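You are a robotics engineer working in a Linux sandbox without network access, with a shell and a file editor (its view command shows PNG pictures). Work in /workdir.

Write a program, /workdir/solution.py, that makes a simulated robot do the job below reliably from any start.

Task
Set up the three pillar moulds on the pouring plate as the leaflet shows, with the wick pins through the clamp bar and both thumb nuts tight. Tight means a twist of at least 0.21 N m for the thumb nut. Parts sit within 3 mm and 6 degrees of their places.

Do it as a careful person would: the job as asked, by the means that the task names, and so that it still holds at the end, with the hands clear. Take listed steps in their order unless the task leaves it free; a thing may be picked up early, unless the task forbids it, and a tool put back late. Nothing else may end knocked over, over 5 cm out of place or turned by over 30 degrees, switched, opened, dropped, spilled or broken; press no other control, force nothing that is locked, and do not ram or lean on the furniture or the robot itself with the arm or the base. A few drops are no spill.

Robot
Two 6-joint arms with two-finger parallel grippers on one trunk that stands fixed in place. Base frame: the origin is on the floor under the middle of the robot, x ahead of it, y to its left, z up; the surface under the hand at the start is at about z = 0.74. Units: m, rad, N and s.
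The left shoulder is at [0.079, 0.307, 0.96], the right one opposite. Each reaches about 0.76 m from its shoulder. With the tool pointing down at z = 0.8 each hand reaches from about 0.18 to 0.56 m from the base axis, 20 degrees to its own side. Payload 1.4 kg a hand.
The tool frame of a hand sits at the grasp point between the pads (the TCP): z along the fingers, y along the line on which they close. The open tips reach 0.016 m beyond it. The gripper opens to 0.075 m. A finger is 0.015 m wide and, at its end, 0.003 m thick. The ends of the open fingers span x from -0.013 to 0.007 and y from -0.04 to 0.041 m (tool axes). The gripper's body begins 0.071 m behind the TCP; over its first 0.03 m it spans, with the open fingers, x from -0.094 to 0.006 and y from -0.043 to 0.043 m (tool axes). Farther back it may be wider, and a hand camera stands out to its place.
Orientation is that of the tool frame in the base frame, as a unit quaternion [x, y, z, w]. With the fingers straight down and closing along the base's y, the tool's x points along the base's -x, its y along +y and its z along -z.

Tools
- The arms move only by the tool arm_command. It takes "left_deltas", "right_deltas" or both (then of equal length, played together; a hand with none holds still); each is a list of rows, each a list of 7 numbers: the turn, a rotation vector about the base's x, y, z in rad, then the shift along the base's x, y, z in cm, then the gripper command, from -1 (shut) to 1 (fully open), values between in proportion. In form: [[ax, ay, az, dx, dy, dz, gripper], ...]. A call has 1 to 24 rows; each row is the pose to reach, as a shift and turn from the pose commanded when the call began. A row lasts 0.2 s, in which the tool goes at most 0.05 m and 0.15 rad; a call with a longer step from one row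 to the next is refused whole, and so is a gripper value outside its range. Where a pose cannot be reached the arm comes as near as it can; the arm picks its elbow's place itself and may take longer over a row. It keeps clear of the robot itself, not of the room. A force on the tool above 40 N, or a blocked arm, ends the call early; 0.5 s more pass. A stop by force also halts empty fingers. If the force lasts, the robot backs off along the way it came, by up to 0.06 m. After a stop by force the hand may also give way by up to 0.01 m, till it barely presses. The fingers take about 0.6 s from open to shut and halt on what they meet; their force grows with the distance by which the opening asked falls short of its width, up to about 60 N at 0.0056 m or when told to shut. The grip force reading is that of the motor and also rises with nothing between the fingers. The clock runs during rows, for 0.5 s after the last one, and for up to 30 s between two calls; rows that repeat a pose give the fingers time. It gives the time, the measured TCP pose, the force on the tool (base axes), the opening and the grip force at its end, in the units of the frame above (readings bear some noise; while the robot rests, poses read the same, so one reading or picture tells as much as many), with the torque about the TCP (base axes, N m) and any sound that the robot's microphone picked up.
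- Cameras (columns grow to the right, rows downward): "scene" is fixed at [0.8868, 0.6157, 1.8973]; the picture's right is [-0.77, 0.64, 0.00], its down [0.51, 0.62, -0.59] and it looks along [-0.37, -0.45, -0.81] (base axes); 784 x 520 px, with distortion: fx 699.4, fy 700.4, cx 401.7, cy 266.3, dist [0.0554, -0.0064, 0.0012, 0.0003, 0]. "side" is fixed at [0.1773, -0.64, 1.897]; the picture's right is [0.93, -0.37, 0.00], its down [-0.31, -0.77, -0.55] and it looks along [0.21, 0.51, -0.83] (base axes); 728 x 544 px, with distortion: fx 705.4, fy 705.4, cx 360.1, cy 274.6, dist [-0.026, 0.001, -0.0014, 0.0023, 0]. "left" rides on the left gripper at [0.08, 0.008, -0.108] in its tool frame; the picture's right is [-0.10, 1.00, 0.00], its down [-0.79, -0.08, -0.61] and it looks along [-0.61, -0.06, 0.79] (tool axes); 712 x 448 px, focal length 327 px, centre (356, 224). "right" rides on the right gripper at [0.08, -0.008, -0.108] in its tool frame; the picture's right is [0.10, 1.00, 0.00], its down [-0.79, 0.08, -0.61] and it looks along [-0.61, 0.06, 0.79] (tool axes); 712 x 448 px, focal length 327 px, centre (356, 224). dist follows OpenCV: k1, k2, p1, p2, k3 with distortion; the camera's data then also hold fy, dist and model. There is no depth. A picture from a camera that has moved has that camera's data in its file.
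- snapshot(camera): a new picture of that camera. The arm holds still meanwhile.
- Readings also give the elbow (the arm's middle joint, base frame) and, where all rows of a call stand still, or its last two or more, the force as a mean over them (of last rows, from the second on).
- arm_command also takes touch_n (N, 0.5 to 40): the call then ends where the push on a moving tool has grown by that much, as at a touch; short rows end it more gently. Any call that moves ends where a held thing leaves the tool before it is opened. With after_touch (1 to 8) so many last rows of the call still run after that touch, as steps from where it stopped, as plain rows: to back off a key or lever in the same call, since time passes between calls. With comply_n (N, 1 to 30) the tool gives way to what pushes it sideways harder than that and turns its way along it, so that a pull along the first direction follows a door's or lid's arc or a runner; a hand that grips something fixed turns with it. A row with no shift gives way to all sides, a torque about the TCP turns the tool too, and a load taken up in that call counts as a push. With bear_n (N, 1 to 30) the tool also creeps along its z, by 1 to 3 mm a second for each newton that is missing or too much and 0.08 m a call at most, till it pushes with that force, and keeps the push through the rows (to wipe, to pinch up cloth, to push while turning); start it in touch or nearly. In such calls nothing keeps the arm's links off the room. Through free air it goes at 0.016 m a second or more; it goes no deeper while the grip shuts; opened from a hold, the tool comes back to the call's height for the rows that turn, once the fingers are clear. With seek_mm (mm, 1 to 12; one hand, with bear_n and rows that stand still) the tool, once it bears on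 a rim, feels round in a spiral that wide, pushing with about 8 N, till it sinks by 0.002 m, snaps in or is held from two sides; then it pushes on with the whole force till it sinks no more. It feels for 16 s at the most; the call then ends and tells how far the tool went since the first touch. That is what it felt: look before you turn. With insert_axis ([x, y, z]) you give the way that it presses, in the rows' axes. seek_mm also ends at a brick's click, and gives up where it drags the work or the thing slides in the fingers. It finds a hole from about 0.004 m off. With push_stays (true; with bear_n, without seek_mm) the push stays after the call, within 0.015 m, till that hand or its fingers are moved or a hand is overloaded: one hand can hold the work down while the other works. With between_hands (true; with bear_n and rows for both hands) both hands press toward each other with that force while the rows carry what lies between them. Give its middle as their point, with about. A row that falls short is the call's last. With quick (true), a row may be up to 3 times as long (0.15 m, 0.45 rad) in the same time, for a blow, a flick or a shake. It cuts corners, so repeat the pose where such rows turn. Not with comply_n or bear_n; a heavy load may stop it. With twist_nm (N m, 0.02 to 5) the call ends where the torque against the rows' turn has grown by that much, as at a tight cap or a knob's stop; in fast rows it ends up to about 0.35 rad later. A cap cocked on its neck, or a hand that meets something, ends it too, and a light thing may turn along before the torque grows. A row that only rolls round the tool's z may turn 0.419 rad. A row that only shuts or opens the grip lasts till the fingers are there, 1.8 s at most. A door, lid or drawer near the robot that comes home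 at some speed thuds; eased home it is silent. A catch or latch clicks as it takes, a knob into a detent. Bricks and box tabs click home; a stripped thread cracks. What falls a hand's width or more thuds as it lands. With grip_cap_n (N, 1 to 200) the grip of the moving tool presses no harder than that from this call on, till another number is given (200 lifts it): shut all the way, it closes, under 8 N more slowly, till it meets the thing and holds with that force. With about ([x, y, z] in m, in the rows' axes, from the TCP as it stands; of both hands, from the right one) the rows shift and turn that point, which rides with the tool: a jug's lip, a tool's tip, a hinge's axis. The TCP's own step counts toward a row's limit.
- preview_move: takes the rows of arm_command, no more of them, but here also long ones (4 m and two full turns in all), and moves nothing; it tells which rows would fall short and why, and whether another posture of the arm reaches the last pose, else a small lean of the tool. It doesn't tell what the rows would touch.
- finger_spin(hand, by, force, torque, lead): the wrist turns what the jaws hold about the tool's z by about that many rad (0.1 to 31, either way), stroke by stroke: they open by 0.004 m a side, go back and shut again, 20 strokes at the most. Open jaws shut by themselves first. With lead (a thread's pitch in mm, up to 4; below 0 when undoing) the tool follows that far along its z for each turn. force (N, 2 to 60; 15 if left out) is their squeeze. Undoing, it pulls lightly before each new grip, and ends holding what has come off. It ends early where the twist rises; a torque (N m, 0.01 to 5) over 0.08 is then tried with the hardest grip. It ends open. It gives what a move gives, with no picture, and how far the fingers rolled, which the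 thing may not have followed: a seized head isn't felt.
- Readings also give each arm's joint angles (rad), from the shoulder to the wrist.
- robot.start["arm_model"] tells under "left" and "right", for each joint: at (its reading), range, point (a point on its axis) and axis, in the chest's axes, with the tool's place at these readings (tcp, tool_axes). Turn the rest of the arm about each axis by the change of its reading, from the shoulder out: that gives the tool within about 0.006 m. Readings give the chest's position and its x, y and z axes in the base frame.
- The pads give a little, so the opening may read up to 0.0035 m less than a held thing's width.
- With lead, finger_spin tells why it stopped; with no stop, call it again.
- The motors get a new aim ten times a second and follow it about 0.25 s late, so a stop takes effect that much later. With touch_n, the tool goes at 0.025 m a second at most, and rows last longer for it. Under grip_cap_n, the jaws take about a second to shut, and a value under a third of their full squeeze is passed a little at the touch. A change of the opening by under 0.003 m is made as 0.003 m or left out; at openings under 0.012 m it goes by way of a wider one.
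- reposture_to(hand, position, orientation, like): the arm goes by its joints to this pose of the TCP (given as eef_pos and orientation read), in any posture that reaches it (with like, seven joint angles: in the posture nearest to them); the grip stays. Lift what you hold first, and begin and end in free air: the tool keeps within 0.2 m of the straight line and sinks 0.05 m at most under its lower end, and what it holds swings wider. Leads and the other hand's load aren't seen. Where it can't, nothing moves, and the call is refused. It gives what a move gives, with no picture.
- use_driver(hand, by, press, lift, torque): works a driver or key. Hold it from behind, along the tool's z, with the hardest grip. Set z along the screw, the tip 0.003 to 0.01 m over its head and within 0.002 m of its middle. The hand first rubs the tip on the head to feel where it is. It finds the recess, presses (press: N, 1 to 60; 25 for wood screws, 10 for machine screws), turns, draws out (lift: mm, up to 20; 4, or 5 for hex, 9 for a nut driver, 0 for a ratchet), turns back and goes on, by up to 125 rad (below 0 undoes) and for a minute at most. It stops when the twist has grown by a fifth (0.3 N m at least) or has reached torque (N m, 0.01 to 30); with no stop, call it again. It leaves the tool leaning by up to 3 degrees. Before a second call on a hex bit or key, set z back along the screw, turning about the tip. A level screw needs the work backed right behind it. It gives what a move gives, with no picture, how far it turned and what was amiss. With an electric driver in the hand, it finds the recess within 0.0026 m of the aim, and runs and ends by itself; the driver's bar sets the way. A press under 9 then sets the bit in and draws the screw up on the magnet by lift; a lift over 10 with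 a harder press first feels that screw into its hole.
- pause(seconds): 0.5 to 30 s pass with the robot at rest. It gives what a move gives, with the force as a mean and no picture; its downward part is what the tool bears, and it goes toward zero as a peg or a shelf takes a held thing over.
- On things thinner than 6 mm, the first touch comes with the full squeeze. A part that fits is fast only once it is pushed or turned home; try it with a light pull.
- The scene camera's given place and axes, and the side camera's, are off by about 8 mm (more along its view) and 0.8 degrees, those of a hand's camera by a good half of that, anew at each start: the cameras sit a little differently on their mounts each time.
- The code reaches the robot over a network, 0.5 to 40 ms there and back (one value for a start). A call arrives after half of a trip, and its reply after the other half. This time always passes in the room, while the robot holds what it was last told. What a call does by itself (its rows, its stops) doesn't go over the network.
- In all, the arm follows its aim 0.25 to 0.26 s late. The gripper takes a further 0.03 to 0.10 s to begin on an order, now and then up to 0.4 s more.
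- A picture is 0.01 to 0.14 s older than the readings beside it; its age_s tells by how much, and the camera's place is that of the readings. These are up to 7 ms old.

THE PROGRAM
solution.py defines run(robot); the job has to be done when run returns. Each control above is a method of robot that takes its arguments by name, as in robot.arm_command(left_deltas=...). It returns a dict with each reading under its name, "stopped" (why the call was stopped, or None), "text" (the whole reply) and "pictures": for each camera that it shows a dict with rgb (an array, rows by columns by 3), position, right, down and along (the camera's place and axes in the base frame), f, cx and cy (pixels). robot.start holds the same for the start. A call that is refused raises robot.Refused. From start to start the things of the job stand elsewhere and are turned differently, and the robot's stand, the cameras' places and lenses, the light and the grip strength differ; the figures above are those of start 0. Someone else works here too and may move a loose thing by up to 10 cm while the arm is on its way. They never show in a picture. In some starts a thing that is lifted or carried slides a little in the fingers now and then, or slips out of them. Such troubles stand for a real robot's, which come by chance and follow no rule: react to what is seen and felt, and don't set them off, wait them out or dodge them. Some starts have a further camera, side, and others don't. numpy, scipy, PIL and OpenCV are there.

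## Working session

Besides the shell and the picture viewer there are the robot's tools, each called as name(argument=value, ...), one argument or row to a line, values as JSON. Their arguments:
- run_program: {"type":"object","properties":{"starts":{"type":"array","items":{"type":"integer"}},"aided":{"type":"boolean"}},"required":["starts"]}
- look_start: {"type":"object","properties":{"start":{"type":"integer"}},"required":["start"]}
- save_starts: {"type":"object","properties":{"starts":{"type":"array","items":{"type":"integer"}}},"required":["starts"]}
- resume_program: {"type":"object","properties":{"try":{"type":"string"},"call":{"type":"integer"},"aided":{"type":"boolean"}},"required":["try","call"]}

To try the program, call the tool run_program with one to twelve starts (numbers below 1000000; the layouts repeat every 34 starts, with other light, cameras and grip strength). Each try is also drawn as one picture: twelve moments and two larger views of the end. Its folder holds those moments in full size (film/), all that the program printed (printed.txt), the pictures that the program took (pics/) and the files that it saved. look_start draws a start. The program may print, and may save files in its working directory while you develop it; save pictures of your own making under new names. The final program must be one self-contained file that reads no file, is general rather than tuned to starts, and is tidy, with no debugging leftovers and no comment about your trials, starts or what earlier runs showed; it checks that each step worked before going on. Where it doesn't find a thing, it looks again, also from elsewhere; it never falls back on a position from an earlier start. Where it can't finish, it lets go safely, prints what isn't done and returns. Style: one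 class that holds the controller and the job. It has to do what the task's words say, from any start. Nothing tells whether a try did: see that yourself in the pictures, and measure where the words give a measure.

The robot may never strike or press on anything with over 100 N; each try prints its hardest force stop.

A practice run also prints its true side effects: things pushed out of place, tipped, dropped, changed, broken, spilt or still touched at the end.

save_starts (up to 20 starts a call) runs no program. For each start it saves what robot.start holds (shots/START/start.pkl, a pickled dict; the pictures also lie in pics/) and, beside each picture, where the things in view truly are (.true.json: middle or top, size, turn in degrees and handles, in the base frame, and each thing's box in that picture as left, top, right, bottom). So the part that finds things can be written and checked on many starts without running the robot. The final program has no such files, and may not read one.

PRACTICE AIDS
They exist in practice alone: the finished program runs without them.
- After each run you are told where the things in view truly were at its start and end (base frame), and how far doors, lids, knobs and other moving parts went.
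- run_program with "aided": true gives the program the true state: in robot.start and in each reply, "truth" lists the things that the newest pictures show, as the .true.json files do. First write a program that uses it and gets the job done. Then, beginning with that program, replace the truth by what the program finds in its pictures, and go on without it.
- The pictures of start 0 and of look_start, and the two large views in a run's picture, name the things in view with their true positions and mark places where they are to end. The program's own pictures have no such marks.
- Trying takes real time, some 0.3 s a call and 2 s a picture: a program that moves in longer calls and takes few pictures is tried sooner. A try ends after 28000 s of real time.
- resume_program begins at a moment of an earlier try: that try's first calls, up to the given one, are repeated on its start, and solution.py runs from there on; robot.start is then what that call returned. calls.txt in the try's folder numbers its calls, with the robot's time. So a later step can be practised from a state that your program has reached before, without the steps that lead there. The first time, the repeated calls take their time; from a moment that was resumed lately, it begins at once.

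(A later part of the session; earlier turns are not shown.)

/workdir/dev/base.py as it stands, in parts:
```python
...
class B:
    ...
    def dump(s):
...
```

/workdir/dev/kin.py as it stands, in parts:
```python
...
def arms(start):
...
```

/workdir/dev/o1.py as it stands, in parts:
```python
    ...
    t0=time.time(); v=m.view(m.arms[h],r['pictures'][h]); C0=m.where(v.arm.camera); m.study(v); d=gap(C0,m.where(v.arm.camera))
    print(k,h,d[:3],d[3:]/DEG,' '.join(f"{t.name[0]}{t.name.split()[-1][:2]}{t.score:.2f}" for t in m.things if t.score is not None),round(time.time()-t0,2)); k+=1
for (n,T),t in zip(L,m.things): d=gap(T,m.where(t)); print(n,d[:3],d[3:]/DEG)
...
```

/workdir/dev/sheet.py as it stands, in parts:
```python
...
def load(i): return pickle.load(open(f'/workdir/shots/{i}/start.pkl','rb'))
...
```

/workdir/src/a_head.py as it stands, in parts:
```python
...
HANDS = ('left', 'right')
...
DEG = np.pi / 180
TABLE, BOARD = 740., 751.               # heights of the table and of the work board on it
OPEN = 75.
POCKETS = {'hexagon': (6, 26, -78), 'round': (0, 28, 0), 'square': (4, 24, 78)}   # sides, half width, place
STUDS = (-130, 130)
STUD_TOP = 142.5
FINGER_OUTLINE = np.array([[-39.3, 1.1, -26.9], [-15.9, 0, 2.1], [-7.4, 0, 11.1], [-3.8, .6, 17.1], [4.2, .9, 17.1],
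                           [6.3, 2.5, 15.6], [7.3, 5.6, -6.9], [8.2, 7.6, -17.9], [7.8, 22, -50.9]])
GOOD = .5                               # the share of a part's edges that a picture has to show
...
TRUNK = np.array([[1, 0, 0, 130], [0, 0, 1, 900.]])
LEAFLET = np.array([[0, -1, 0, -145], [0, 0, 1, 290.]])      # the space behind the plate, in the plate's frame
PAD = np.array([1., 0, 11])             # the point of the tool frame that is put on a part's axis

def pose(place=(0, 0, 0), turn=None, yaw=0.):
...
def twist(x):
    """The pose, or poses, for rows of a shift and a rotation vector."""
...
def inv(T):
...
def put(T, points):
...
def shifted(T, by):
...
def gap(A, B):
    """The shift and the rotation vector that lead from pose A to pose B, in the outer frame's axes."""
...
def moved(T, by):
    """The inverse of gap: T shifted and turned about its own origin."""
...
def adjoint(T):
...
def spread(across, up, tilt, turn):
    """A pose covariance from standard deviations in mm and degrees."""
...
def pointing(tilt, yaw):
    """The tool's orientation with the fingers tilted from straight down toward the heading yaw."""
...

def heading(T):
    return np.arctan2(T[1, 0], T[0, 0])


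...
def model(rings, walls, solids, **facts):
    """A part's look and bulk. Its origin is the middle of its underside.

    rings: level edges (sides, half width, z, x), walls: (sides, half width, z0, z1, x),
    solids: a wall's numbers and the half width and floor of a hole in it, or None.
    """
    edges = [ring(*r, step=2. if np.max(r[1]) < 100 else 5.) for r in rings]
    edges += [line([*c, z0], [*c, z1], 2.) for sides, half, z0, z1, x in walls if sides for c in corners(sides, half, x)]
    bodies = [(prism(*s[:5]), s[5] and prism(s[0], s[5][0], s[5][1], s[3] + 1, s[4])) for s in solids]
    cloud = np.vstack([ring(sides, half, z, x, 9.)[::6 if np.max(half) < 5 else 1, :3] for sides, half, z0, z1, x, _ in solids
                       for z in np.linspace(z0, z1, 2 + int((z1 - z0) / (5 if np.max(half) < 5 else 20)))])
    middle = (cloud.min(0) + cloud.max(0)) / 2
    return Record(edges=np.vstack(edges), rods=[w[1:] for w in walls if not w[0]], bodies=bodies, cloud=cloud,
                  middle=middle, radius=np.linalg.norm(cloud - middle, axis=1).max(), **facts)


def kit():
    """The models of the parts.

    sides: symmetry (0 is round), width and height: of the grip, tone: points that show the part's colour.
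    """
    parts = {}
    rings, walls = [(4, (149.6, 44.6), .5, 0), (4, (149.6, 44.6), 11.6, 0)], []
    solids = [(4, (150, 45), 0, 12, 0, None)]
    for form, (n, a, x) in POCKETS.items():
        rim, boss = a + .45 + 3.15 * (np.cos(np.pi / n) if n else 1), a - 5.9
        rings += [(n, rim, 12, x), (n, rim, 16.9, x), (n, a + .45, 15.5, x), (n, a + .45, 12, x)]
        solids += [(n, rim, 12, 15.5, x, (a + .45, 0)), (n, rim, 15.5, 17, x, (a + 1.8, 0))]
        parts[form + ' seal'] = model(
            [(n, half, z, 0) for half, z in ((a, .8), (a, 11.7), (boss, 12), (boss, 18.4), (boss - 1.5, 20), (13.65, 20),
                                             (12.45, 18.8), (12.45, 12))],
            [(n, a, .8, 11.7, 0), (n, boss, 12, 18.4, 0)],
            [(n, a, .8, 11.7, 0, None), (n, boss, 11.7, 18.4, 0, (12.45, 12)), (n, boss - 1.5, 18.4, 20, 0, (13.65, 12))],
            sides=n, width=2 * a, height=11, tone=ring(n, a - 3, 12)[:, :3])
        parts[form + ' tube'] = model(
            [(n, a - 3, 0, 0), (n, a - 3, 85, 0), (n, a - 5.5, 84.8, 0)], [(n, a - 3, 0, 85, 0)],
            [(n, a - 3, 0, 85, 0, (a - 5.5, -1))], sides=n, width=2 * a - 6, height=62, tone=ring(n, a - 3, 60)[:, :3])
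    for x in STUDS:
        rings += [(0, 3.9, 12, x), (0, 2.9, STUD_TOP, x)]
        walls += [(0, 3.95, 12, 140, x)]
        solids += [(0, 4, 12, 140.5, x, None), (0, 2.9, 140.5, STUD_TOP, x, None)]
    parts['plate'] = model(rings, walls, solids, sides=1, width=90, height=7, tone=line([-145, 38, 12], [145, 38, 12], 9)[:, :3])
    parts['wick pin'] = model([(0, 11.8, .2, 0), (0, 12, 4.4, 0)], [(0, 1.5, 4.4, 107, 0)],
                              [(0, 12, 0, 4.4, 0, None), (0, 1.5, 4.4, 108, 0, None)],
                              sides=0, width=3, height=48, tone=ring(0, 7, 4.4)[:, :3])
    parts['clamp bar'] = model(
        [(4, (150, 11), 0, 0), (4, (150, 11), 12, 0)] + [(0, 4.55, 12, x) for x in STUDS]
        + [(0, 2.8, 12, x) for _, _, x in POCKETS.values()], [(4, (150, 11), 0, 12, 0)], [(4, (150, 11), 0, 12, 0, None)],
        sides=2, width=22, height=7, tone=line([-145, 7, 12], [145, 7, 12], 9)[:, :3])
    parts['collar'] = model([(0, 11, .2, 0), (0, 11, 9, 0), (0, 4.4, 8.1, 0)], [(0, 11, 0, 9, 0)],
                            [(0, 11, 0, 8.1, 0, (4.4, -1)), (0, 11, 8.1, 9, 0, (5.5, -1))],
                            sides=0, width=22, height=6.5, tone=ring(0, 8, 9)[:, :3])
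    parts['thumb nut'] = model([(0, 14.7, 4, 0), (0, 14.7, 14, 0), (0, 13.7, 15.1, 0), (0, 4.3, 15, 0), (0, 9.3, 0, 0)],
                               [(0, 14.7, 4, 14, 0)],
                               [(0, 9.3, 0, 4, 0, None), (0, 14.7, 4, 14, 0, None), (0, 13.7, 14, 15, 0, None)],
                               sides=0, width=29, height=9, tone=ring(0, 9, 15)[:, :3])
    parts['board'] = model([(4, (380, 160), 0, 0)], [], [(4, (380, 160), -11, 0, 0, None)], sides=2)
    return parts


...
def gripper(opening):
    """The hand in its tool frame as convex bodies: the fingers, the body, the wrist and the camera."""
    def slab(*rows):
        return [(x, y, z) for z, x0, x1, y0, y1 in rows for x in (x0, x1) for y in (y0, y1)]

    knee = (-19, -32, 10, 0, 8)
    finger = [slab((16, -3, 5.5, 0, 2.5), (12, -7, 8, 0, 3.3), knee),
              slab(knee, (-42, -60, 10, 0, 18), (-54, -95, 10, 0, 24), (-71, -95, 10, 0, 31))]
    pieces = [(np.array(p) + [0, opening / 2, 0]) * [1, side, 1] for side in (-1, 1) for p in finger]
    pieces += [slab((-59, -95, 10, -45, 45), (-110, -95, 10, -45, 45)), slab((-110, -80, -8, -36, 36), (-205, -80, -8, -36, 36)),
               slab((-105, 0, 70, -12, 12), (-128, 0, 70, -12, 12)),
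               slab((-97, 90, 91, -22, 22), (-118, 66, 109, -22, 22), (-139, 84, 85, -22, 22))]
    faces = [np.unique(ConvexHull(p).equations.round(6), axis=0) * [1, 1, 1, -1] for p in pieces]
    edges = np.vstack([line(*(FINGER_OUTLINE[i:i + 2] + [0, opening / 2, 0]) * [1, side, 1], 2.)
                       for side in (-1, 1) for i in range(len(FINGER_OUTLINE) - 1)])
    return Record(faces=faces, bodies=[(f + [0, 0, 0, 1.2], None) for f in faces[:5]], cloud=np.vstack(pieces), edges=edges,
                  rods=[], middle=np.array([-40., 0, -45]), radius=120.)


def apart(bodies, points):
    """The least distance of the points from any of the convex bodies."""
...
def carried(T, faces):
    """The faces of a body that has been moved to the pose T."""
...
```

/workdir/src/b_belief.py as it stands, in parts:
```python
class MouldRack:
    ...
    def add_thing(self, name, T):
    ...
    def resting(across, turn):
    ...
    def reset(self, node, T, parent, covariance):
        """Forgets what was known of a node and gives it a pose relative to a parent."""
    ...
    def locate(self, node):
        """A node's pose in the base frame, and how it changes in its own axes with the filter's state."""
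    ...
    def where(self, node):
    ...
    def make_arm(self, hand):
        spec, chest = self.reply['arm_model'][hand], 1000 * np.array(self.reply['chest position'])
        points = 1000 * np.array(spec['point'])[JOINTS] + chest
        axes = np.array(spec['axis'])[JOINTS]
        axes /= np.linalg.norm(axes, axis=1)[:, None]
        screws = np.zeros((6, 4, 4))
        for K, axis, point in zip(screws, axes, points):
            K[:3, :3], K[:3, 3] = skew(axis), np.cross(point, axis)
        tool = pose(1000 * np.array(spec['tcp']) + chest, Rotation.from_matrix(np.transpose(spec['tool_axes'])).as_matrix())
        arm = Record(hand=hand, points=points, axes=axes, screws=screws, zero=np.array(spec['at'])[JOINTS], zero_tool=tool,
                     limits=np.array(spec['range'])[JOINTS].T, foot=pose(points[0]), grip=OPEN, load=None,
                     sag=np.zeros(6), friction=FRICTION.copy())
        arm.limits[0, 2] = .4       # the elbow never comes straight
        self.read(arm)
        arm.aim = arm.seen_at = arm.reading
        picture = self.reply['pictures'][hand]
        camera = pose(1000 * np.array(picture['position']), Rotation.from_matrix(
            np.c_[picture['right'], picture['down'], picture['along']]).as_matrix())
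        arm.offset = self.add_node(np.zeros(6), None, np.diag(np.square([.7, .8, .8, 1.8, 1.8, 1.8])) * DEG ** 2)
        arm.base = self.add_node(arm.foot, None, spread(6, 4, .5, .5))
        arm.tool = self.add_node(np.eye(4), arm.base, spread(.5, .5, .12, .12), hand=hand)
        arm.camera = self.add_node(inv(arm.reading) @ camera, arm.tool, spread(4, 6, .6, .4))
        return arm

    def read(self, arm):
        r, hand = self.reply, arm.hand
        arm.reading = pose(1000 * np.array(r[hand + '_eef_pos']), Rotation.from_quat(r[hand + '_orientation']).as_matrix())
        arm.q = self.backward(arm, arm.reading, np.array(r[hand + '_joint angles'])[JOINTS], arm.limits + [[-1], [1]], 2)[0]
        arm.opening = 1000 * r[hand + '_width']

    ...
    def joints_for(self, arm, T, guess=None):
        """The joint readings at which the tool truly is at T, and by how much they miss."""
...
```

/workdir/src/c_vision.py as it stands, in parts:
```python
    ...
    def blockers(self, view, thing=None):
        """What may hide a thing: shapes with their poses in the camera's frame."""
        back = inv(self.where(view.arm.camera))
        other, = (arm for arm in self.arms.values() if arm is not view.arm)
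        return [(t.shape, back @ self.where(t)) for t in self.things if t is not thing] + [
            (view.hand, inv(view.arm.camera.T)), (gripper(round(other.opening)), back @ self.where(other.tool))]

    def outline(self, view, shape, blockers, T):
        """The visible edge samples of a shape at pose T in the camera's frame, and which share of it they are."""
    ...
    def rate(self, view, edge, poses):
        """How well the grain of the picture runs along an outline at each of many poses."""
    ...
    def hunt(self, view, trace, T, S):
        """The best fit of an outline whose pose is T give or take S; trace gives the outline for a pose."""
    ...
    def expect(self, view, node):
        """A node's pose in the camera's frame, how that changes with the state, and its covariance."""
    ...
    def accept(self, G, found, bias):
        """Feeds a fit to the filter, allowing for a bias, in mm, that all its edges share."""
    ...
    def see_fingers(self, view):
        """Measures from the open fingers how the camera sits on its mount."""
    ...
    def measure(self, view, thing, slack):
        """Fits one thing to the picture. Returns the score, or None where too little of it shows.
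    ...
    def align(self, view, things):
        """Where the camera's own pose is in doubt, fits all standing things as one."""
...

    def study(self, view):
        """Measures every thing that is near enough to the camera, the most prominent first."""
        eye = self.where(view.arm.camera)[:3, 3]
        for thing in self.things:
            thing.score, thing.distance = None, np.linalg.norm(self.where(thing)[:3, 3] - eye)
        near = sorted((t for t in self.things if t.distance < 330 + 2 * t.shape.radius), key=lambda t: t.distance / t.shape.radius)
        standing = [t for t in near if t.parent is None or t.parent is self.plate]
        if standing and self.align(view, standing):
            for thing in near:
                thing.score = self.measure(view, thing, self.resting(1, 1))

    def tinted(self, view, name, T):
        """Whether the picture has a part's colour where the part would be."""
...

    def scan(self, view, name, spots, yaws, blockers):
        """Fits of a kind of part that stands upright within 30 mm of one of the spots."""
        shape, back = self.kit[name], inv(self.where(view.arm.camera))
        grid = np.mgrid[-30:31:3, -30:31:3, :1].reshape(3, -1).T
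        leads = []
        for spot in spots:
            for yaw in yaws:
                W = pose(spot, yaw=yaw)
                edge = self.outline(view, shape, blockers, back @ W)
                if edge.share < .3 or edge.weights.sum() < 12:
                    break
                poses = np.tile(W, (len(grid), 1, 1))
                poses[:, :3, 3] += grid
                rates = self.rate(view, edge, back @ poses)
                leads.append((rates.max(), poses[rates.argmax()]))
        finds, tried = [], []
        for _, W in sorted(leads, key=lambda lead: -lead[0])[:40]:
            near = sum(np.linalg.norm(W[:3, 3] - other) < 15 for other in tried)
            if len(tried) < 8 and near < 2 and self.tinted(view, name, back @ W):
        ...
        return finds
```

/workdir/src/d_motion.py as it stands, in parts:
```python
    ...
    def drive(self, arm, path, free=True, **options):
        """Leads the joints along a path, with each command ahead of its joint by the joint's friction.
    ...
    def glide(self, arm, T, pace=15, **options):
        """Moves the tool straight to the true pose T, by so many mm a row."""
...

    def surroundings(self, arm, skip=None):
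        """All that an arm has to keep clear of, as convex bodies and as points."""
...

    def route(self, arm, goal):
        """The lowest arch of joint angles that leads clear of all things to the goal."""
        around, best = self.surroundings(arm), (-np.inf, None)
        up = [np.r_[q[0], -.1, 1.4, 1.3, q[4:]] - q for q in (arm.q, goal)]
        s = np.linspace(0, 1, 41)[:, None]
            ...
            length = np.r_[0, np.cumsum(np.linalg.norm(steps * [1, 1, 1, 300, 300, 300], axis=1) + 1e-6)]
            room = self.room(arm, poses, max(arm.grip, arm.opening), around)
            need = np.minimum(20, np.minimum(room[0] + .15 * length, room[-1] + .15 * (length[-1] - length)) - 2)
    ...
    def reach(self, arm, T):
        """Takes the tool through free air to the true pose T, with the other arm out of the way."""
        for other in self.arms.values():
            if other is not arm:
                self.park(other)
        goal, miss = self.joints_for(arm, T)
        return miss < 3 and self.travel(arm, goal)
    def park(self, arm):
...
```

```bash
cd /workdir
python3 - <<'E'
import re
s=open('src/a_head.py').read()
s=s.replace("PAD = np.array([1., 0, 11])  ","PAD = np.array([1., 0, 13.5])")
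s=s.replace("sides=n, width=2 * a, height=11,","sides=n, width=2 * a, tips=5.8,").replace("width=2 * a - 6, height=62,","width=2 * a - 6, tips=48,")
s=s.replace("width=90, height=7,","width=63.2, tips=12.8,").replace("width=3, height=48,","width=3, tips=42,").replace("width=22, height=7,","width=22, tips=2,")
s=s.replace("width=22, height=6.5,","width=22, tips=1.5,").replace("width=29, height=9,","width=29, tips=3,")
s=s.replace("sides: symmetry (0 is round), width and height: of the grip, tone: points that show the part's colour.","sides: symmetry (0 is round), width: across the grip, tips: the fingertips' height in the grip,\n    tone: points that show the part's colour.")
s=s.replace("""    parts['board'] = model([(4, (380, 160), 0, 0)], [], [(4, (380, 160), -11, 0, 0, None)], sides=2)\n""","")
s=s.replace("slab((16, -3, 5.5, 0, 2.5), (12, -7, 8, 0, 3.3), knee)","slab((17, -4, 4.2, 0, 2.5), (13, -7, 7, 0, 3.3), knee)")
s=s.replace("TABLE, BOARD = 740., 751.               # heights of the table and of the work board on it","BOARD = 751.                            # the height of the work board")
s=s.replace("def heading(T):",'''def grip(shape, tilt, along=0.):
    """The tool's pose in the frame of a part that it holds, with the fingers closing along the part's y."""
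    T = pose([along, 0, 0], pointing(tilt, 0)) @ pose(-PAD)
    return shifted(T, [0, 0, shape.tips - put(T, gripper(0).cloud[:8])[:, 2].min()])


def alike(shape):
    """The turns that leave a part as it is."""
    count = shape.sides or 24
    return twist(np.outer(np.arange(count) * 2 * np.pi / count, np.eye(6)[5]))


def heading(T):''')
s=s.replace("FINGER_OUTLINE =","NEEDED = {'plate': 1, 'wick pin': 3, 'clamp bar': 1, 'collar': 2, 'thumb nut': 2,\n          **{f'{form} {part}': 1 for form in POCKETS for part in ('seal', 'tube')}}\nFINGER_OUTLINE =",1)
open('src/a_head.py','w').write(s)

s=open('src/c_vision.py').read()
s=s[:s.index("    def scan(self")]
s=s.replace("thing.score = self.measure(view, thing, self.resting(1, 1))","thing.score = self.measure(view, thing, self.slack(thing))")
s=s.replace("    def study(self, view):",'''    def slack(self, thing):
        """How far a thing may have shifted since the last picture: on the board, or between the fingers."""
        if thing.parent is None or thing.parent is self.plate:
            return self.resting(1, 1)
        A = adjoint(inv(thing.T) @ pose(PAD))
        return A @ np.diag(np.square([1, .2, 1, .2 * DEG, 1.5 * DEG, .3 * DEG])) @ A.T

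    def study(self, view):''')
s=s.replace("""        if standing and self.align(view, standing):
            for thing in near:""","""        view.aligned = not standing or self.align(view, standing)
        if view.aligned:
            for thing in near:""")
s+='''    def look(self, arm):
        view = self.view(arm, self.robot.snapshot(camera=arm.hand)['pictures'][arm.hand])
        if not arm.mounted and arm.opening > OPEN - 2:
            arm.mounted = self.see_fingers(view)
        self.study(view)
        return view

    # ---- Finding ----

    def scan(self, view, name, spots, yaws):
        """Fits of a kind of part that stands upright within 30 mm of one of the spots."""
        shape, blockers = self.kit[name], self.blockers(view)
        camera, J = self.locate(view.arm.camera)
        back, grid, leads = inv(camera), np.mgrid[-30:31:3, -30:31:3, :1].reshape(3, -1).T, []
        for spot in spots:
            for yaw in yaws:
                W = pose(spot, yaw=yaw)
                edge = self.outline(view, shape, blockers[-2:], back @ W)
                if edge.share < .3 or edge.weights.sum() < 12:
                    break
                poses = np.tile(W, (len(grid), 1, 1))
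                poses[:, :3, 3] += grid
                rates = np.where(self.vacant(poses[:, :3, 3]), self.rate(view, edge, back @ poses), -1)
                leads.append((rates.max(), poses[rates.argmax()]))
        finds, tried = [], []
        for _, W in sorted(leads, key=lambda lead: -lead[0])[:40]:
            near = sum(np.linalg.norm(W[:3, 3] - other) < 15 for other in tried)
            if len(tried) < 8 and near < 2 and self.tinted(view, name, back @ W):
                tried.append(W[:3, 3])
                G = adjoint(inv(back @ W)) @ J
                S = self.resting(2.5, np.ptp(yaws[:2]) / DEG / 2) + G @ self.P @ G.T * np.outer(*2 * [[0, 0, 1, 1, 1, 0]])
                fit = self.hunt(view, partial(self.outline, view, shape, blockers), back @ W, S)
                if fit.score > GOOD and fit.share > .5 and fit.size > 12:
                    finds.append(Record(name=name, fit=fit, seen=back @ W @ twist(fit.x)))
        return finds

    def vacant(self, points, margin=8):
        """Whether points lie clear of the known things' footprints."""
        free = np.ones(len(points), bool)
        for thing in self.things:
            if thing.parent is None:
                faces = carried(self.where(thing), max((body for body, _ in thing.shape.bodies), key=lambda b: b[:-2, 3].sum() / len(b)))
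                free &= (points @ faces[:-2, :3].T - faces[:-2, 3]).max(1) > margin
        return free

    def missing(self):
        return [name for name, count in NEEDED.items() if sum(t.name == name for t in self.things) < count]

    def adopt(self, view, finds):
        """Takes the best of the fits as the things that are missing."""
        for find in sorted(finds, key=lambda f: -f.fit.score):
            W = self.where(view.arm.camera) @ find.seen
            if find.name in self.missing() and self.vacant(W[None, :3, 3])[0]:
                T, G, _ = self.expect(view, self.add_thing(find.name, pose([*W[:2, 3], BOARD], yaw=heading(W))))
                find.fit.pull = find.fit.H @ gap(np.eye(4), inv(T) @ find.seen)
                self.accept(G, find.fit, .4)

    def peer(self, point, hands=HANDS):
        """Looks at a point of the board from above all things, with the hand that gets there best."""
        options = []
        for arm in (self.arms[hand] for hand in hands):
            out = np.arctan2(*(point - arm.points[0])[1::-1])
            for tilt in np.arange(0, 51, 10) * DEG:
                poses = np.array([pose(point, pointing(tilt, out + turn)) @ pose([10, 0, -200 / np.cos(tilt)]) for turn in (-.5, 0, .5)])
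                options += [(cost + 2 * tilt, arm, T) for cost, T in zip(self.strain(arm, poses), poses) if cost < np.inf]
        for _, arm, T in sorted(options, key=lambda option: option[0])[:4]:
            arm.grip = OPEN
            if self.reach(arm, T):
                return self.look(arm)
        return None

    def find_plate(self):
        yaws = np.r_[-102:-77:3, 78:103:3] * DEG
        for x, y in ((460, 170), (460, 30), (460, 310), (580, 170), (380, 170), (580, 30), (580, 310)):
            view = self.peer(np.array([x, y, BOARD]), HANDS[:1])
            if view:
                spots = np.mgrid[-60:121:60, -120:121:60, :1].reshape(3, -1).T + [x, y, BOARD]
                self.adopt(view, self.scan(view, 'plate', spots, yaws))
            for thing in self.things:
                if thing.name == 'plate':
                    return thing
        raise RuntimeError('the pouring plate is not to be seen')

    def find(self, near):
        """Searches the board for the loose parts that are missing, from the point near outward."""
        points = put(self.site, np.array([(x, y, 0) for y in (-120, 0) for x in (-270, -140, 0, 140, 270)], float))
        tiles = put(self.site, np.mgrid[-390:391:60, -240:121:60, :1].reshape(3, -1).T)
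        for point in [near, *sorted(points, key=lambda p: np.linalg.norm(p - near))]:
            view = self.missing() and self.peer(np.r_[point[:2], BOARD])
            if view and view.aligned:
                spots, finds = [np.r_[t[:2], BOARD] for t in tiles if np.linalg.norm((t - point)[:2]) < 170], []
                for name in self.missing():
                    sides = self.kit[name].sides
                    count = 45 if name == 'clamp bar' else 24 // sides if sides else 1
                    finds += self.scan(view, name, spots, heading(self.site) + np.arange(count) * 2 * np.pi / max(sides, 1) / count)
                self.adopt(view, finds)
        return not self.missing()
'''
open('src/c_vision.py','w').write(s)
s=open('src/b_belief.py').read()
s=s.replace("sag=np.zeros(6),","mounted=False, sag=np.zeros(6),")
open('src/b_belief.py','w').write(s)
E
cat > src/e_plan.py <<'E'

    # ---- Planning ----

    def strain(self, arm, poses):
        """How awkward tool poses are for an arm; infinite where it can't take them."""
        q, miss = self.joints_for(arm, poses)
        edge = np.minimum(q - arm.limits[0], arm.limits[1] - q)
        cost = np.exp(-edge / .15).sum(-1) + .08 * q[..., 5] ** 2 + .4 * (q[..., 4] - np.pi / 2) ** 2
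        return np.where((miss < .5) & (edge.min(-1) > .06), cost, np.inf)

    def stance(self, arm, thing, W, link, rise, opening):
        """The best way for a hand to stand at a part's pose W and up to rise above it: its cost and the part's turn.

        link: the tool's pose in the part's frame.
        """
        turns = alike(thing.shape)
        poses = np.array([shifted(W @ turns @ link, [0, 0, height]) for height in (0, rise)])
        costs, best = self.strain(arm, poses).max(0), (np.inf, None)
        around = self.surroundings(arm, thing)
        around = around[0][:-3] + around[0][-2:], around[1]
        for k in np.argsort(costs):
            if costs[k] >= best[0]:
                break
            load, arm.load = arm.load, None
            room = self.room(arm, poses[:, k], opening, around).min()
            arm.load = load
            if room > .3:
                best = min(best, (costs[k] + .1 * max(0, 8 - room), turns[k]), key=lambda b: b[0])
        return best
E
cat > src/z_dev.py <<'E'


import time, pickle, os
np.set_printoptions(precision=2, suppress=True, linewidth=220)
NM = lambda n: n.replace(' mould', '').replace('pouring ', '').replace('nylon ', '')


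class Dev(MouldRack):
    calls = 0

    def __init__(self, robot):
        super().__init__(robot)
        self.truth = {}
        self.note(robot.start)

    def note(self, r):
        self.now = r.get('truth') or []

    def call(self, tool, **k):
        super().call(tool, **k)
        self.calls += 1
        ex = {a: b for a, b in self.reply.items() if 'reach' in a or 'sound' in a}
        if self.reply['stopped'] or ex:
            print('   !', self.calls, tool, self.reply['stopped'], ex)

    def look(self, arm):
        t0 = time.process_time()
        r = self.robot.snapshot(camera=arm.hand)
        self.calls += 1
        self.note(r)
        real, self.robot = self.robot, Record(snapshot=lambda camera: r)
        C0 = self.where(arm.camera)
        try:
            view = super().look(arm)
        finally:
            self.robot = real
        d = gap(C0, self.where(arm.camera))
        print(f"  look {self.calls} {arm.hand} t={self.reply['time_s']} al={view.aligned}", d[:3].round(1), (d[3:] / DEG).round(1),
              ' '.join(f"{t.name[0]}{t.name.split()[-1][:2]}{t.score:.2f}" for t in self.things if t.score is not None), round(time.process_time() - t0, 1))
        return view

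    def adopt(self, view, finds):
        print('  finds', [(f.name, round(f.fit.score, 2), (self.where(view.arm.camera) @ f.seen)[:2, 3].round().tolist()) for f in sorted(finds, key=lambda f: -f.fit.score)], round(time.process_time()))
        super().adopt(view, finds)

    def compare(self, truth=None):
        for t in self.things:
            W = self.where(t)
            c = put(W, t.shape.middle)[0]
            cands = [x for x in (truth or self.now) if NM(x['name']) == t.name]
            if cands:
                x = min(cands, key=lambda x: np.linalg.norm(1000 * np.array(x['centre']) - c))
                print('   cmp', t.name, c.round(1), (c - 1000 * np.array(x['centre'])).round(1), round(heading(W) / DEG, 1), x.get('yaw'), x.get('tilt'))
E
cat > dev/mk.sh <<'E'
#!/bin/bash
# usage: mk.sh experiment-file
cd /workdir; cat src/[a-y]_*.py src/z_dev.py $1 > solution.py; python3 -c "import ast;ast.parse(open('/workdir/solution.py').read())"
E
chmod +x dev/mk.sh
cat > dev/x1.py <<'E'


def run(robot):
    m = Dev(robot)
    try:
        print('can read', os.path.exists('/workdir/src/a_head.py'), os.getcwd())
    except Exception as e:
        print(e)
    for arm in m.arms.values():
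        arm.mounted = m.see_fingers(m.view(arm, robot.start['pictures'][arm.hand]))
        print(arm.hand, arm.mounted)
    m.plate = m.find_plate()
    m.site = m.where(m.plate)
    print(m.find(put(m.site, np.array([[0, -110, 0.]]))[0]), m.missing())
    m.compare(robot.start['truth'])
E
dev/mk.sh dev/x1.py; python3 -c "
import pickle;s=pickle.load(open('/workdir/shots/0/start.pkl','rb'));print(s.keys());print(s['truth'][:3])"
```

```text
dict_keys(['stopped', 'text', 'time_s', 'left_eef_pos', 'left_orientation', 'left_ft_force', 'left_wrist_torque', 'left_width', 'left_finger_force', 'left_joint angles', 'left_elbow', 'right_eef_pos', 'right_orientation', 'right_ft_force', 'right_wrist_torque', 'right_width', 'right_finger_force', 'right_joint angles', 'right_elbow', 'chest position', 'chest axes', 'pictures', 'arm_model'])Traceback (most recent call last):
  File "<string>", line 2, in <module>
    import pickle;s=pickle.load(open('/workdir/shots/0/start.pkl','rb'));print(s.keys());print(s['truth'][:3])
                                                                                               ~^^^^^^^^^
KeyError: 'truth'
```

run_program(
  starts=[0],
  aided=true,
)

```text
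start 0: the program ran to its end; ended at 84 s after 30 calls; force stops 0; side effects: none; picture: runs/010_start0/film.png
truly, at the start (base frame, m): pouring plate middle [0.514, 0.046, 0.822], turned -89.0 degrees; hexagon seal middle [0.45, 0.274, 0.761], turned -89.0 degrees; wick pin middle [0.548, 0.366, 0.805], turned -89.0 degrees; hexagon mould tube middle [0.359, -0.187, 0.793], turned -89.0 degrees; round seal middle [0.35, 0.272, 0.761], turned -89.0 degrees; wick pin middle [0.448, 0.364, 0.805], turned -89.0 degrees; round mould tube middle [0.559, -0.184, 0.793], turned -89.0 degrees; square seal middle [0.55, 0.276, 0.761], turned -89.0 degrees; wick pin middle [0.348, 0.362, 0.805], turned -89.0 degrees; square mould tube middle [0.459, -0.186, 0.793], turned -89.0 degrees; clamp bar middle [0.371, 0.065, 0.757], turned -98.0 degrees; nylon collar middle [0.36, -0.277, 0.755], turned -89.0 degrees; nylon collar middle [0.425, -0.276, 0.755], turned -89.0 degrees; thumb nut middle [0.495, -0.275, 0.758], turned -89.0 degrees; thumb nut middle [0.565, -0.274, 0.758], turned -89.0 degrees; pillar mould work board middle [0.454, 0.044, 0.745], turned -89.0 degrees
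truly, at the end (base frame, m): pouring plate middle [0.514, 0.046, 0.822], turned -89.0 degrees; hexagon seal middle [0.45, 0.274, 0.761], turned -89.0 degrees; wick pin middle [0.548, 0.366, 0.805], turned -89.0 degrees; hexagon mould tube middle [0.359, -0.187, 0.793], turned -89.0 degrees; round seal middle [0.35, 0.272, 0.761], turned -89.0 degrees; wick pin middle [0.448, 0.364, 0.805], turned -89.0 degrees; round mould tube middle [0.559, -0.184, 0.793], turned -89.0 degrees; square seal middle [0.55, 0.276, 0.761], turned -89.0 degrees; wick pin middle [0.348, 0.362, 0.805], turned -89.0 degrees; square mould tube middle [0.459, -0.186, 0.793], turned -89.0 degrees; clamp bar middle [0.371, 0.065, 0.757], turned -98.0 degrees; nylon collar middle [0.36, -0.277, 0.755], turned -89.0 degrees; nylon collar middle [0.425, -0.276, 0.755], turned -89.0 degrees; thumb nut middle [0.495, -0.275, 0.758], turned -89.0 degrees; thumb nut middle [0.565, -0.274, 0.758], turned -89.0 degrees; pillar mould work board middle [0.454, 0.044, 0.745], turned -89.0 degrees
9
  look 14 right t=41.7 al=True [ 4.2 -0.6 -0.1] [-1.4  0.5  1.9] ppl0.68 cba0.72 0.3
  finds [('square tube', np.float64(0.74), [458.0, -185.0]), ('square tube', np.float64(0.74), [458.0, -185.0])] 22
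  look 16 right t=47.1 al=True [-1.   0.6  0.6] [0.1 0.1 0.1] ppl0.67 cba0.63 stu0.75 0.2
  finds [('round tube', np.float64(0.7), [557.0, -182.0])] 24
  look 19 left t=56.5 al=True [-0.1  0.7 -0.9] [ 0.2 -0.   0.3] ppl0.55 sse0.56 0.1
  finds [] 25
  look 21 left t=60.6 al=True [-0.8 -0.6  0.4] [-0.2 -0.1 -0.3] ppl0.58 cba0.70 hse0.54 sse0.57 0.2
  finds [('wick pin', np.float64(0.69), [542.0, 366.0]), ('wick pin', np.float64(0.65), [443.0, 364.0]), ('wick pin', np.float64(0.58), [344.0, 362.0]), ('round seal', np.float64(0.58), [346.0, 272.0]), ('collar', np.float64(0.55), [343.0, 361.0])] 27
  look 24 right t=68.4 al=True [ 0.2 -0.1  0.2] [ 0.3 -0.1 -0. ] ppl0.67 cba0.71 stu0.68 rtu0.72 0.1
  finds [('collar', np.float64(0.7), [423.0, -277.0]), ('collar', np.float64(0.69), [358.0, -278.0]), ('hexagon tube', np.float64(0.67), [356.0, -188.0]), ('hexagon tube', np.float64(0.67), [356.0, -188.0]), ('thumb nut', np.float64(0.62), [493.0, -275.0])] 28
  look 27 left t=76.2 al=True [-0.4  1.3 -0.1] [-0.   0.1  0.2] ppl0.52 hse0.54 sse0.58 wpi0.65 wpi0.65 0.2
  finds [] 29
  look 30 right t=83.8 al=True [-1.2 -0.4  0. ] [ 0.1  0.2 -0.2] ppl0.68 stu0.68 rtu0.73 tnu0.63 0.2
  finds [('thumb nut', np.float64(0.67), [563.0, -274.0])] 29
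True []
   cmp plate [510.1  45.  822.3] [-3.9 -1.   0.3] -88.7 -89.0 0
   cmp clamp bar [367.   63.8 757. ] [-4.  -1.2  0. ] 82.1 -98.0 0
   cmp hexagon seal [445.4 273.3 761.4] [-4.6 -0.7  0.4] -88.9 -89.0 0
   cmp square seal [544.7 275.4 761.4] [-5.3 -0.6  0.4] -88.6 -89.0 0
   cmp square tube [ 455.5 -186.3  793.5] [-3.5 -0.3  0.5] -88.7 -89.0 0
   cmp round tube [ 555.7 -184.2  793.4] [-3.3 -0.2  0.4] -87.8 -89.0 0
   cmp wick pin [542.9 364.4 805. ] [-5.1 -1.6 -0. ] -96.1 -89.0 0
   cmp wick pin [443.8 362.7 805. ] [-4.2 -1.3 -0. ] -100.3 -89.0 0
   cmp wick pin [344.6 361.3 805. ] [-3.4 -0.7  0. ] -90.9 -89.0 0
   cmp round seal [345.9 271.  761.4] [-4.1 -1.   0.4] -90.9 -89.0 0
   cmp collar [ 422.7 -277.3  755.5] [-2.3 -1.3  0.5] -91.0 -89.0 0
   cmp collar [ 357.6 -278.6  755.5] [-2.4 -1.6  0.5] -91.0 -89.0 0
   cmp hexagon tube [ 355.4 -188.5  793.5] [-3.6 -1.5  0.5] -88.3 -89.0 0
   cmp thumb nut [ 492.6 -275.7  758.5] [-2.4 -0.7  0.5] -98.5 -89.0 0
   cmp thumb nut [ 562.9 -274.2  758.5] [-2.1 -0.2  0.5] -91.0 -89.0 0
```

```bash
cd /workdir; head -14 runs/010_start0/printed.txt | cut -c1-400
```

```text
can read True /workdir/runs/010_start0
left True
right True
  look 3 left t=6.7 al=True [0. 0. 0.] [0. 0. 0.]  0.0
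  finds [('plate', np.float64(0.59), [510.0, 35.0]), ('plate', np.float64(0.59), [510.0, 35.0])] 4
  look 5 left t=12.8 al=True [-5.4 -3.  -0.3] [ 0.1 -0.   2. ] ppl0.57 0.2
  finds [('clamp bar', np.float64(0.68), [365.0, 63.0]), ('clamp bar', np.float64(0.68), [365.0, 63.0]), ('clamp bar', np.float64(0.54), [371.0, 108.0]), ('clamp bar', np.float64(0.54), [372.0, 112.0]), ('clamp bar', np.float64(0.51), [362.0, 39.0])] 10
  look 7 left t=19.9 al=True [-0.1 -0.5  0.2] [0.1 0.1 0. ] ppl0.57 cba0.69 0.1
  finds [] 13
  look 9 left t=25.4 al=True [ 2.9  1.4 -0.3] [-0.3  0.3  0.8] ppl0.54 cba0.65 0.1
  finds [] 16
  look 11 left t=31.1 al=True [1.8 0.1 0.2] [-0.1 -0.1 -0.1] ppl0.58 cba0.69 0.1
  finds [('hexagon seal', np.float64(0.59), [446.0, 278.0]), ('hexagon seal', np.float64(0.56), [446.0, 278.0]), ('square seal', np.float64(0.55), [545.0, 282.0]), ('square seal', np.float64(0.55), [545.0, 281.0])] 19
  look 14 right t=41.7 al=True [ 4.2 -0.6 -0.1] [-1.4  0.5  1.9] ppl0.68 cba0.72 0.3
```

```bash
cd /workdir
python3 - <<'E'
s=open('src/d_motion.py').read()
a=s.index("    def surroundings("); b=s.index("    def route(")
s=s[:a]+'''    def surroundings(self, skip):
        """All that a hand has to keep clear of, as convex bodies and as points."""
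        things = [(t.shape, self.where(t)) for t in self.things if t is not skip]
        bodies = [carried(W, body) for shape, W in things for body, _ in shape.bodies] + [np.array([[0, 0, 1, BOARD]]), TRUNK]
        if self.site is not None:
            bodies.append(carried(self.site, LEAFLET))
        return Record(bodies=bodies, cloud=np.vstack([put(W, shape.cloud) for shape, W in things] + [np.zeros((1, 3))]))

    @staticmethod
    def room(poses, opening, load, around):
        """How far a hand and its load stay from the surroundings at each tool pose."""
        hand = gripper(round(opening))
        bodies, cloud = [faces + [0, 0, 0, 4 * (i > 3)] for i, faces in enumerate(hand.faces)], hand.cloud
        if load is not None:
            bodies += [carried(load.T, body) for body, _ in load.shape.bodies]
            cloud = np.vstack([cloud, put(load.T, load.shape.cloud)])
        return np.array([min(apart(bodies, put(inv(T), around.cloud)), apart(around.bodies, put(T, cloud))) for T in poses])

'''+s[b:]
s=s.replace("""        around, best = self.surroundings(arm), (-np.inf, None)
""","""        around, best = self.surroundings(arm.load), (-np.inf, None)
        around.bodies += [carried(self.where(self.other(arm).tool), faces + [0, 0, 0, 20]) for faces in gripper(OPEN).faces]
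""")
s=s.replace("room = self.room(arm, poses, max(arm.grip, arm.opening), around)","room = self.room(poses, max(arm.grip, arm.opening), arm.load, around)")
s=s.replace("""        for other in self.arms.values():
            if other is not arm:
                self.park(other)
""","""        self.park(self.other(arm))
""")
open('src/d_motion.py','w').write(s)
s=open('src/c_vision.py').read()
s=s.replace("other, = (arm for arm in self.arms.values() if arm is not view.arm)","other = self.other(view.arm)")
open('src/c_vision.py','w').write(s)
s=open('src/b_belief.py').read()
s=s.replace("    def read(self, arm):","""    def other(self, arm):
        return self.arms[HANDS[arm.hand == 'left']]

    def read(self, arm):""")
open('src/b_belief.py','w').write(s)
s=open('src/a_head.py').read()
s=s.replace("PAD = np.array","BACK = pose([0, 0, -70])\nPAD = np.array") if 0 else s
s=s.replace("PAD = np.array","BACK = 70.                              # how far the hand stands back from a part to look at it\nPAD = np.array")
open('src/a_head.py','w').write(s)
E
cat > src/e_plan.py <<'E'

    # ---- Planning ----

    def strain(self, arm, poses):
        """How awkward tool poses are for an arm; infinite where it can't take them."""
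        q, miss = self.joints_for(arm, poses)
        edge = np.minimum(q - arm.limits[0], arm.limits[1] - q)
        cost = np.exp(-edge / .15).sum(-1) + .08 * q[..., 5] ** 2 + .4 * (q[..., 4] - np.pi / 2) ** 2
        return np.where((miss < .5) & (edge.min(-1) > .06), cost, np.inf)

    def stance(self, arm, thing, W, link, rise, opening):
        """The best way for a hand to stand at a part's pose W: its cost, and the turn of the part that goes with it.

        link: the tool's pose in the part's frame. The hand also has to get rise above that, and to back away.
        """
        turns = alike(thing.shape)
        at = W @ turns @ link
        poses = np.array([at, shifted(at, [0, 0, rise]), at @ pose([0, 0, -BACK / 2]), at @ pose([0, 0, -BACK])])
        costs, best = self.strain(arm, poses).max(0), (np.inf, None)
        around = self.surroundings(thing)
        for k in np.argsort(costs):
            if costs[k] >= best[0]:
                break
            room = self.room(poses[:, k], opening, None, around).min()
            if room > .3:
                best = min(best, (costs[k] + .1 * max(0, 8 - room), turns[k]), key=lambda b: b[0])
        return best

    def plan(self, thing, seat, rise):
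        """The hand and the grip with which a part can both be picked up and be set down at the pose seat."""
        shape, best = thing.shape, Record(cost=np.inf)
        for tilt in np.arange(0, 61, 10) * DEG:
            for along in (0, -30, 30) if shape.sides == 2 else (0,):
                link, price = grip(shape, tilt, along), 2 * tilt + abs(along) / 50
                for arm in self.arms.values() if price < best.cost else ():
                    cost = price + self.stance(arm, thing, seat, link, rise, shape.width + 10)[0]
                    if cost < best.cost:
                        more, turn = self.stance(arm, thing, self.where(thing), link, 20, shape.width + 18)
                        if cost + more < best.cost:
                            best = Record(cost=cost + more, arm=arm, link=link, turn=turn, tilt=tilt)
        return best
E
cat > src/f_job.py <<'E'

    # ---- Handling ----

    @staticmethod
    def seen(thing):
        return thing.score is not None and thing.score > GOOD

    def pick(self, thing, plan):
        """Takes a part and lifts it clear. Returns whether it is in the hand."""
        arm, shape = plan.arm, thing.shape

        def target(back):
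            return self.where(thing) @ plan.turn @ plan.link @ pose([0, 0, -back])

        arm.grip = min(shape.width + 30, OPEN)
        if not self.reach(arm, target(BACK)):
            return False
        self.look(arm)
        if not self.seen(thing):
            return False
        arm.grip = min(shape.width + 18, OPEN)
        self.glide(arm, target(16))
        self.look(arm)
        if not self.seen(thing) or not self.settle(arm, target(0), PAD[None], .7):
            return False
        self.jaws(arm, 0, grip_cap_n=200)
        if abs(arm.opening + 1 - shape.width) > 3.5:
            return False
        ideal = inv(plan.link)
        off = gap(ideal, inv(self.where(arm.tool)) @ self.where(thing) @ plan.turn) * [1, 0, 1, 0, 1, 0]
        self.reset(thing, moved(ideal, off), arm.tool, 0)
        self.P[thing.block, thing.block] = self.slack(thing) / 2
        arm.load = thing
        self.glide(arm, shifted(self.where(arm.tool), [0, 0, 20]), pace=8)
        return True

    def insert(self, arm, base, seat, entry, over):
        """Sets the held part into its seat, a pose in the frame of the thing base.

        entry: the height above the seat at which the part meets its guide, over: that from which it comes down.
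        """
        thing = arm.load
        cost, turn = self.stance(arm, thing, self.where(base) @ seat, inv(thing.T), over, thing.shape.width + 10)
        if turn is None:
            return False

        def target(height):
            return self.where(base) @ seat @ turn @ pose([0, 0, height]) @ inv(thing.T)

        def feet():
            return put(thing.T, thing.shape.feet)

        if not self.reach(arm, target(over)):
            return False
        self.look(arm)
        if over > entry + 30:
            self.glide(arm, target(entry + 14))
            self.look(arm)
        for attempt in range(4):
            self.glide(arm, target(entry + 5), pace=5)
            self.look(arm)
            self.settle(arm, target(entry + 2.5), feet(), .6)
            self.glide(arm, target(-2), pace=3, free=False)
            off = gap(self.where(base) @ seat @ turn, self.where(thing))
            print('  inserted', off[:3], off[3:] / DEG, self.reply[arm.hand + '_ft_force'], arm.opening)
            if off[2] < 1.5:
                break
        else:
            return False
        self.look(arm)
        off = gap(self.where(base) @ seat @ turn, self.where(thing))
        print('  seen at', off[:3], off[3:] / DEG)
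        self.release(arm, inv(self.where(self.plate)) @ self.where(base) @ seat @ turn, self.plate)
        return self.seen(thing)

    def release(self, arm, T, parent):
        """Lets go of the held part, which then lies at T in the parent's frame, backs away and looks at it."""
        thing = arm.load
        self.drive(arm, [arm.q], free=False)
        self.jaws(arm, thing.shape.width + 10)
        arm.load = None
        self.reset(thing, T, parent, spread(.5, .2, .2, 1))
        self.glide(arm, self.where(arm.tool) @ pose([0, 0, -BACK]), pace=12)
        self.look(arm)

    def mount(self, name, base, seat, entry, over):
        thing = min((t for t in self.things if t.name == name and t.parent is None), key=lambda t: np.linalg.norm(self.where(t)[:3, 3] - self.where(base)[:3, 3]))
        plan = self.plan(thing, self.where(base) @ seat, over)
        print(name, 'plan', plan.cost, plan.arm.hand, plan.tilt / DEG)
        if not (self.pick(thing, plan) and self.insert(plan.arm, base, seat, entry, over)):
            raise RuntimeError(name)
        off = gap(inv(self.where(self.plate)) @ self.where(base) @ seat, thing.T)
        print('  released at', off[:3], off[3:] / DEG)
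        return thing

    def survey(self):
        for arm in self.arms.values():
            arm.mounted = self.see_fingers(self.view(arm, self.reply['pictures'][arm.hand]))
        self.plate = self.find_plate()
        self.site = self.where(self.plate)
        self.find(put(self.site, np.array([[0, -110, 0.]]))[0])

    def seal(self, form):
        return next(t for t in self.things if t.name == form + ' seal')

    def jobs(self):
        for form, (_, _, x) in POCKETS.items():
            yield partial(self.mount, form + ' seal', self.plate, pose([x, 0, 12]), 5, 22)
        for form in POCKETS:
            yield partial(self.mount, 'wick pin', self.seal(form), pose([0, 0, 12]), 8, 25)
        for form in POCKETS:
            yield partial(self.mount, form + ' tube', self.seal(form), pose([0, 0, 12]), 8, 118)
        yield partial(self.mount, 'clamp bar', self.plate, pose([0, 0, 109]), 33.5, 48)
        for x in STUDS:
            yield partial(self.mount, 'collar', self.plate, pose([x, 0, 121]), 21.5, 38)
E
python3 - <<'E'
s=open('/workdir/src/a_head.py').read()
s=s.replace("middle=middle, radius=","feet=np.array([[x, 0, 0.] for x in np.array([-1, 1]) * (cloud[:, 0].max() if facts['sides'] else 0)]),\n                  middle=middle, radius=")
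open('/workdir/src/a_head.py','w').write(s)
s=open('/workdir/src/z_dev.py').read()
s=s.replace("round(f.fit.score, 2)","round(float(f.fit.score), 2)")
s+='''
    def save(self, stage):
        robot, self.robot = self.robot, None
        self.stage = stage
        pickle.dump(self.__dict__, open(f'ck_{self.calls}.pkl', 'wb'))
        self.robot = robot
        print(f'CHECKPOINT stage {stage} call {self.calls} t={self.reply["time_s"]} cpu={time.process_time():.0f}')

    @classmethod
    def start(cls, robot):
        if robot.start.get('time_s', 0) == 0 and 'arm_model' in robot.start:
            m = cls(robot)
            m.stage = -1
            return m
        m = cls.__new__(cls)
        m.__dict__.update(pickle.load(open(open('/workdir/dev/resume.txt').read().strip(), 'rb')))
        m.robot, m.kit = robot, kit()
        for t in m.things:
            t.shape = m.kit[t.name]
        return m

    def settle(self, arm, T, points, tolerance):
        n = self.calls
        ok = super().settle(arm, T, points, tolerance)
        print('  settle', ok, self.calls - n, (put(self.where(arm.tool), points) - put(T, points)).round(1).tolist(), 'sag', (1000 * arm.sag).round(), 'fr', (1000 * arm.friction).round())
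        return ok

    def jaws(self, arm, opening, **k):
        super().jaws(arm, opening, **k)
        print('  jaws', opening, arm.opening, self.reply[arm.hand + '_finger_force'], self.reply['time_s'])
'''
open('/workdir/src/z_dev.py','w').write(s)
E
cat > dev/x2.py <<'E'


def run(robot):
    m = Dev.start(robot)
    if m.stage < 0:
        m.survey()
        m.save(0)
    for i, job in enumerate(m.jobs()):
        if i >= m.stage:
            job()
            m.save(i + 1)
    m.compare()
E
dev/mk.sh dev/x2.py
```

```text
(no output)
```

run_program(
  starts=[21],
  aided=true,
)

```text
start 21: the program crashed; ended at 78 s after 30 calls; force stops 0; side effects: none; picture: runs/011_start21/film.png
truly, at the start (base frame, m): pouring plate middle [0.455, 0.129, 0.822], turned -89.0 degrees; hexagon seal middle [0.391, 0.358, 0.761], turned -89.0 degrees; wick pin middle [0.49, 0.45, 0.805], turned -89.0 degrees; hexagon mould tube middle [0.3, -0.104, 0.793], turned -89.0 degrees; round seal middle [0.291, 0.356, 0.761], turned -89.0 degrees; wick pin middle [0.39, 0.448, 0.805], turned -89.0 degrees; round mould tube middle [0.5, -0.1, 0.793], turned -89.0 degrees; square seal middle [0.491, 0.36, 0.761], turned -89.0 degrees; wick pin middle [0.29, 0.446, 0.805], turned -89.0 degrees; square mould tube middle [0.4, -0.102, 0.793], turned -89.0 degrees; clamp bar middle [0.305, 0.126, 0.757], turned -89.0 degrees; nylon collar middle [0.301, -0.194, 0.755], turned -89.0 degrees; nylon collar middle [0.366, -0.193, 0.755], turned -89.0 degrees; thumb nut middle [0.436, -0.191, 0.758], turned -89.0 degrees; thumb nut middle [0.506, -0.19, 0.758], turned -89.0 degrees; lavender pane middle [0.553, 0.62, 0.807], turned -90.0 degrees
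truly, at the end (base frame, m): pouring plate middle [0.455, 0.129, 0.822], turned -89.0 degrees; hexagon seal middle [0.391, 0.358, 0.761], turned -89.0 degrees; wick pin middle [0.49, 0.45, 0.805], turned -89.0 degrees; hexagon mould tube middle [0.3, -0.104, 0.793], turned -89.0 degrees; round seal middle [0.291, 0.356, 0.761], turned -89.0 degrees; wick pin middle [0.39, 0.448, 0.805], turned -89.0 degrees; round mould tube middle [0.5, -0.1, 0.793], turned -89.0 degrees; square seal middle [0.491, 0.36, 0.761], turned -89.0 degrees; wick pin middle [0.29, 0.446, 0.805], turned -89.0 degrees; square mould tube middle [0.4, -0.102, 0.793], turned -89.0 degrees; clamp bar middle [0.305, 0.126, 0.757], turned -89.0 degrees; nylon collar middle [0.301, -0.194, 0.755], turned -89.0 degrees; nylon collar middle [0.366, -0.193, 0.755], turned -89.0 degrees; thumb nut middle [0.436, -0.191, 0.758], turned -89.0 degrees; thumb nut middle [0.506, -0.19, 0.758], turned -89.0 degrees; pillar mould work board middle [0.395, 0.128, 0.745], turned -89.0 degrees
.68 rse0.69 hse0.68 0.2
  finds [('wick pin', 0.74, [292.0, 446.0]), ('wick pin', 0.73, [391.0, 447.0]), ('wick pin', 0.64, [488.0, 447.0]), ('collar', 0.59, [291.0, 445.0]), ('collar', 0.59, [390.0, 447.0])] 28
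  look 24 right t=65.3 al=True [-0.4  0.7  1.1] [0.2 0.  0. ] ppl0.68 cba0.73 stu0.68 rtu0.69 0.1
  finds [('hexagon tube', 0.7, [296.0, -103.0]), ('hexagon tube', 0.7, [296.0, -103.0]), ('collar', 0.68, [362.0, -192.0]), ('thumb nut', 0.66, [432.0, -192.0]), ('thumb nut', 0.65, [432.0, -192.0])] 29
  look 27 left t=71.9 al=True [-0.3  0.2 -0.1] [0.1 0.2 0.1] ppl0.67 hse0.66 sse0.70 wpi0.74 wpi0.71 0.2
  finds [] 30
  look 30 right t=78.4 al=True [ 0.5 -0.8  0.2] [0.  0.  0.1] ppl0.68 cba0.61 stu0.71 rtu0.71 tnu0.66 0.2
  finds [('thumb nut', 0.67, [504.0, -190.0]), ('thumb nut', 0.67, [504.0, -190.0])] 31
CHECKPOINT stage 0 call 30 t=78.4 cpu=31
Traceback (most recent call last):
  File "solution.py", line 1078, in run
    job()
    ~~~^^
  File "solution.py", line 958, in mount
    plan = self.plan(thing, self.where(base) @ seat, over)
  File "solution.py", line 865, in plan
    cost = price + self.stance(arm, thing, seat, link, rise, shape.width + 10)[0]
                   ~~~~~~~~~~~^^^^^^^^^^^^^^^^^^^^^^^^^^^^^^^^^^^^^^^^^^^^^^^^
  File "solution.py", line 848, in stance
    costs, best = self.strain(arm, poses).max(0), (np.inf, None)
                  ~~~~~~~~~~~^^^^^^^^^^^^
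  File "solution.py", line 835, in strain
    q, miss = self.joints_for(arm, poses)
              ~~~~~~~~~~~~~~~^^^^^^^^^^^^
  File "solution.py", line 391, in joints_for
    q, miss = self.backward(arm, T, guess + arm.offset.T, arm.limits + arm.offset.T + [[.02], [-.02]], rounds)
              ~~~~~~~~~~~~~^^^^^^^^^^^^^^^^^^^^^^^^^^^^^^^^^^^^^^^^^^^^^^^^^^^^^^^^^^^^^^^^^^^^^^^^^^^^^^^^^^^
  File "solution.py", line 375, in backward
    np.swapaxes(J, -1, -2) @ (gap(F, T) * weight)[..., None])[..., 0]
                              ~~~^^^^^^
  File "solution.py", line 66, in gap
    turn = Rotation.from_matrix(B[..., :3, :3] @ np.swapaxes(A[..., :3, :3], -1, -2))
  File "scipy/spatial/transform/_rotation.pyx", line 1128, in scipy.spatial.transform._rotation.Rotation.from_matrix
ValueError: Expected `matrix` to have shape (3, 3) or (N, 3, 3), got (4, 6, 3, 3)
```

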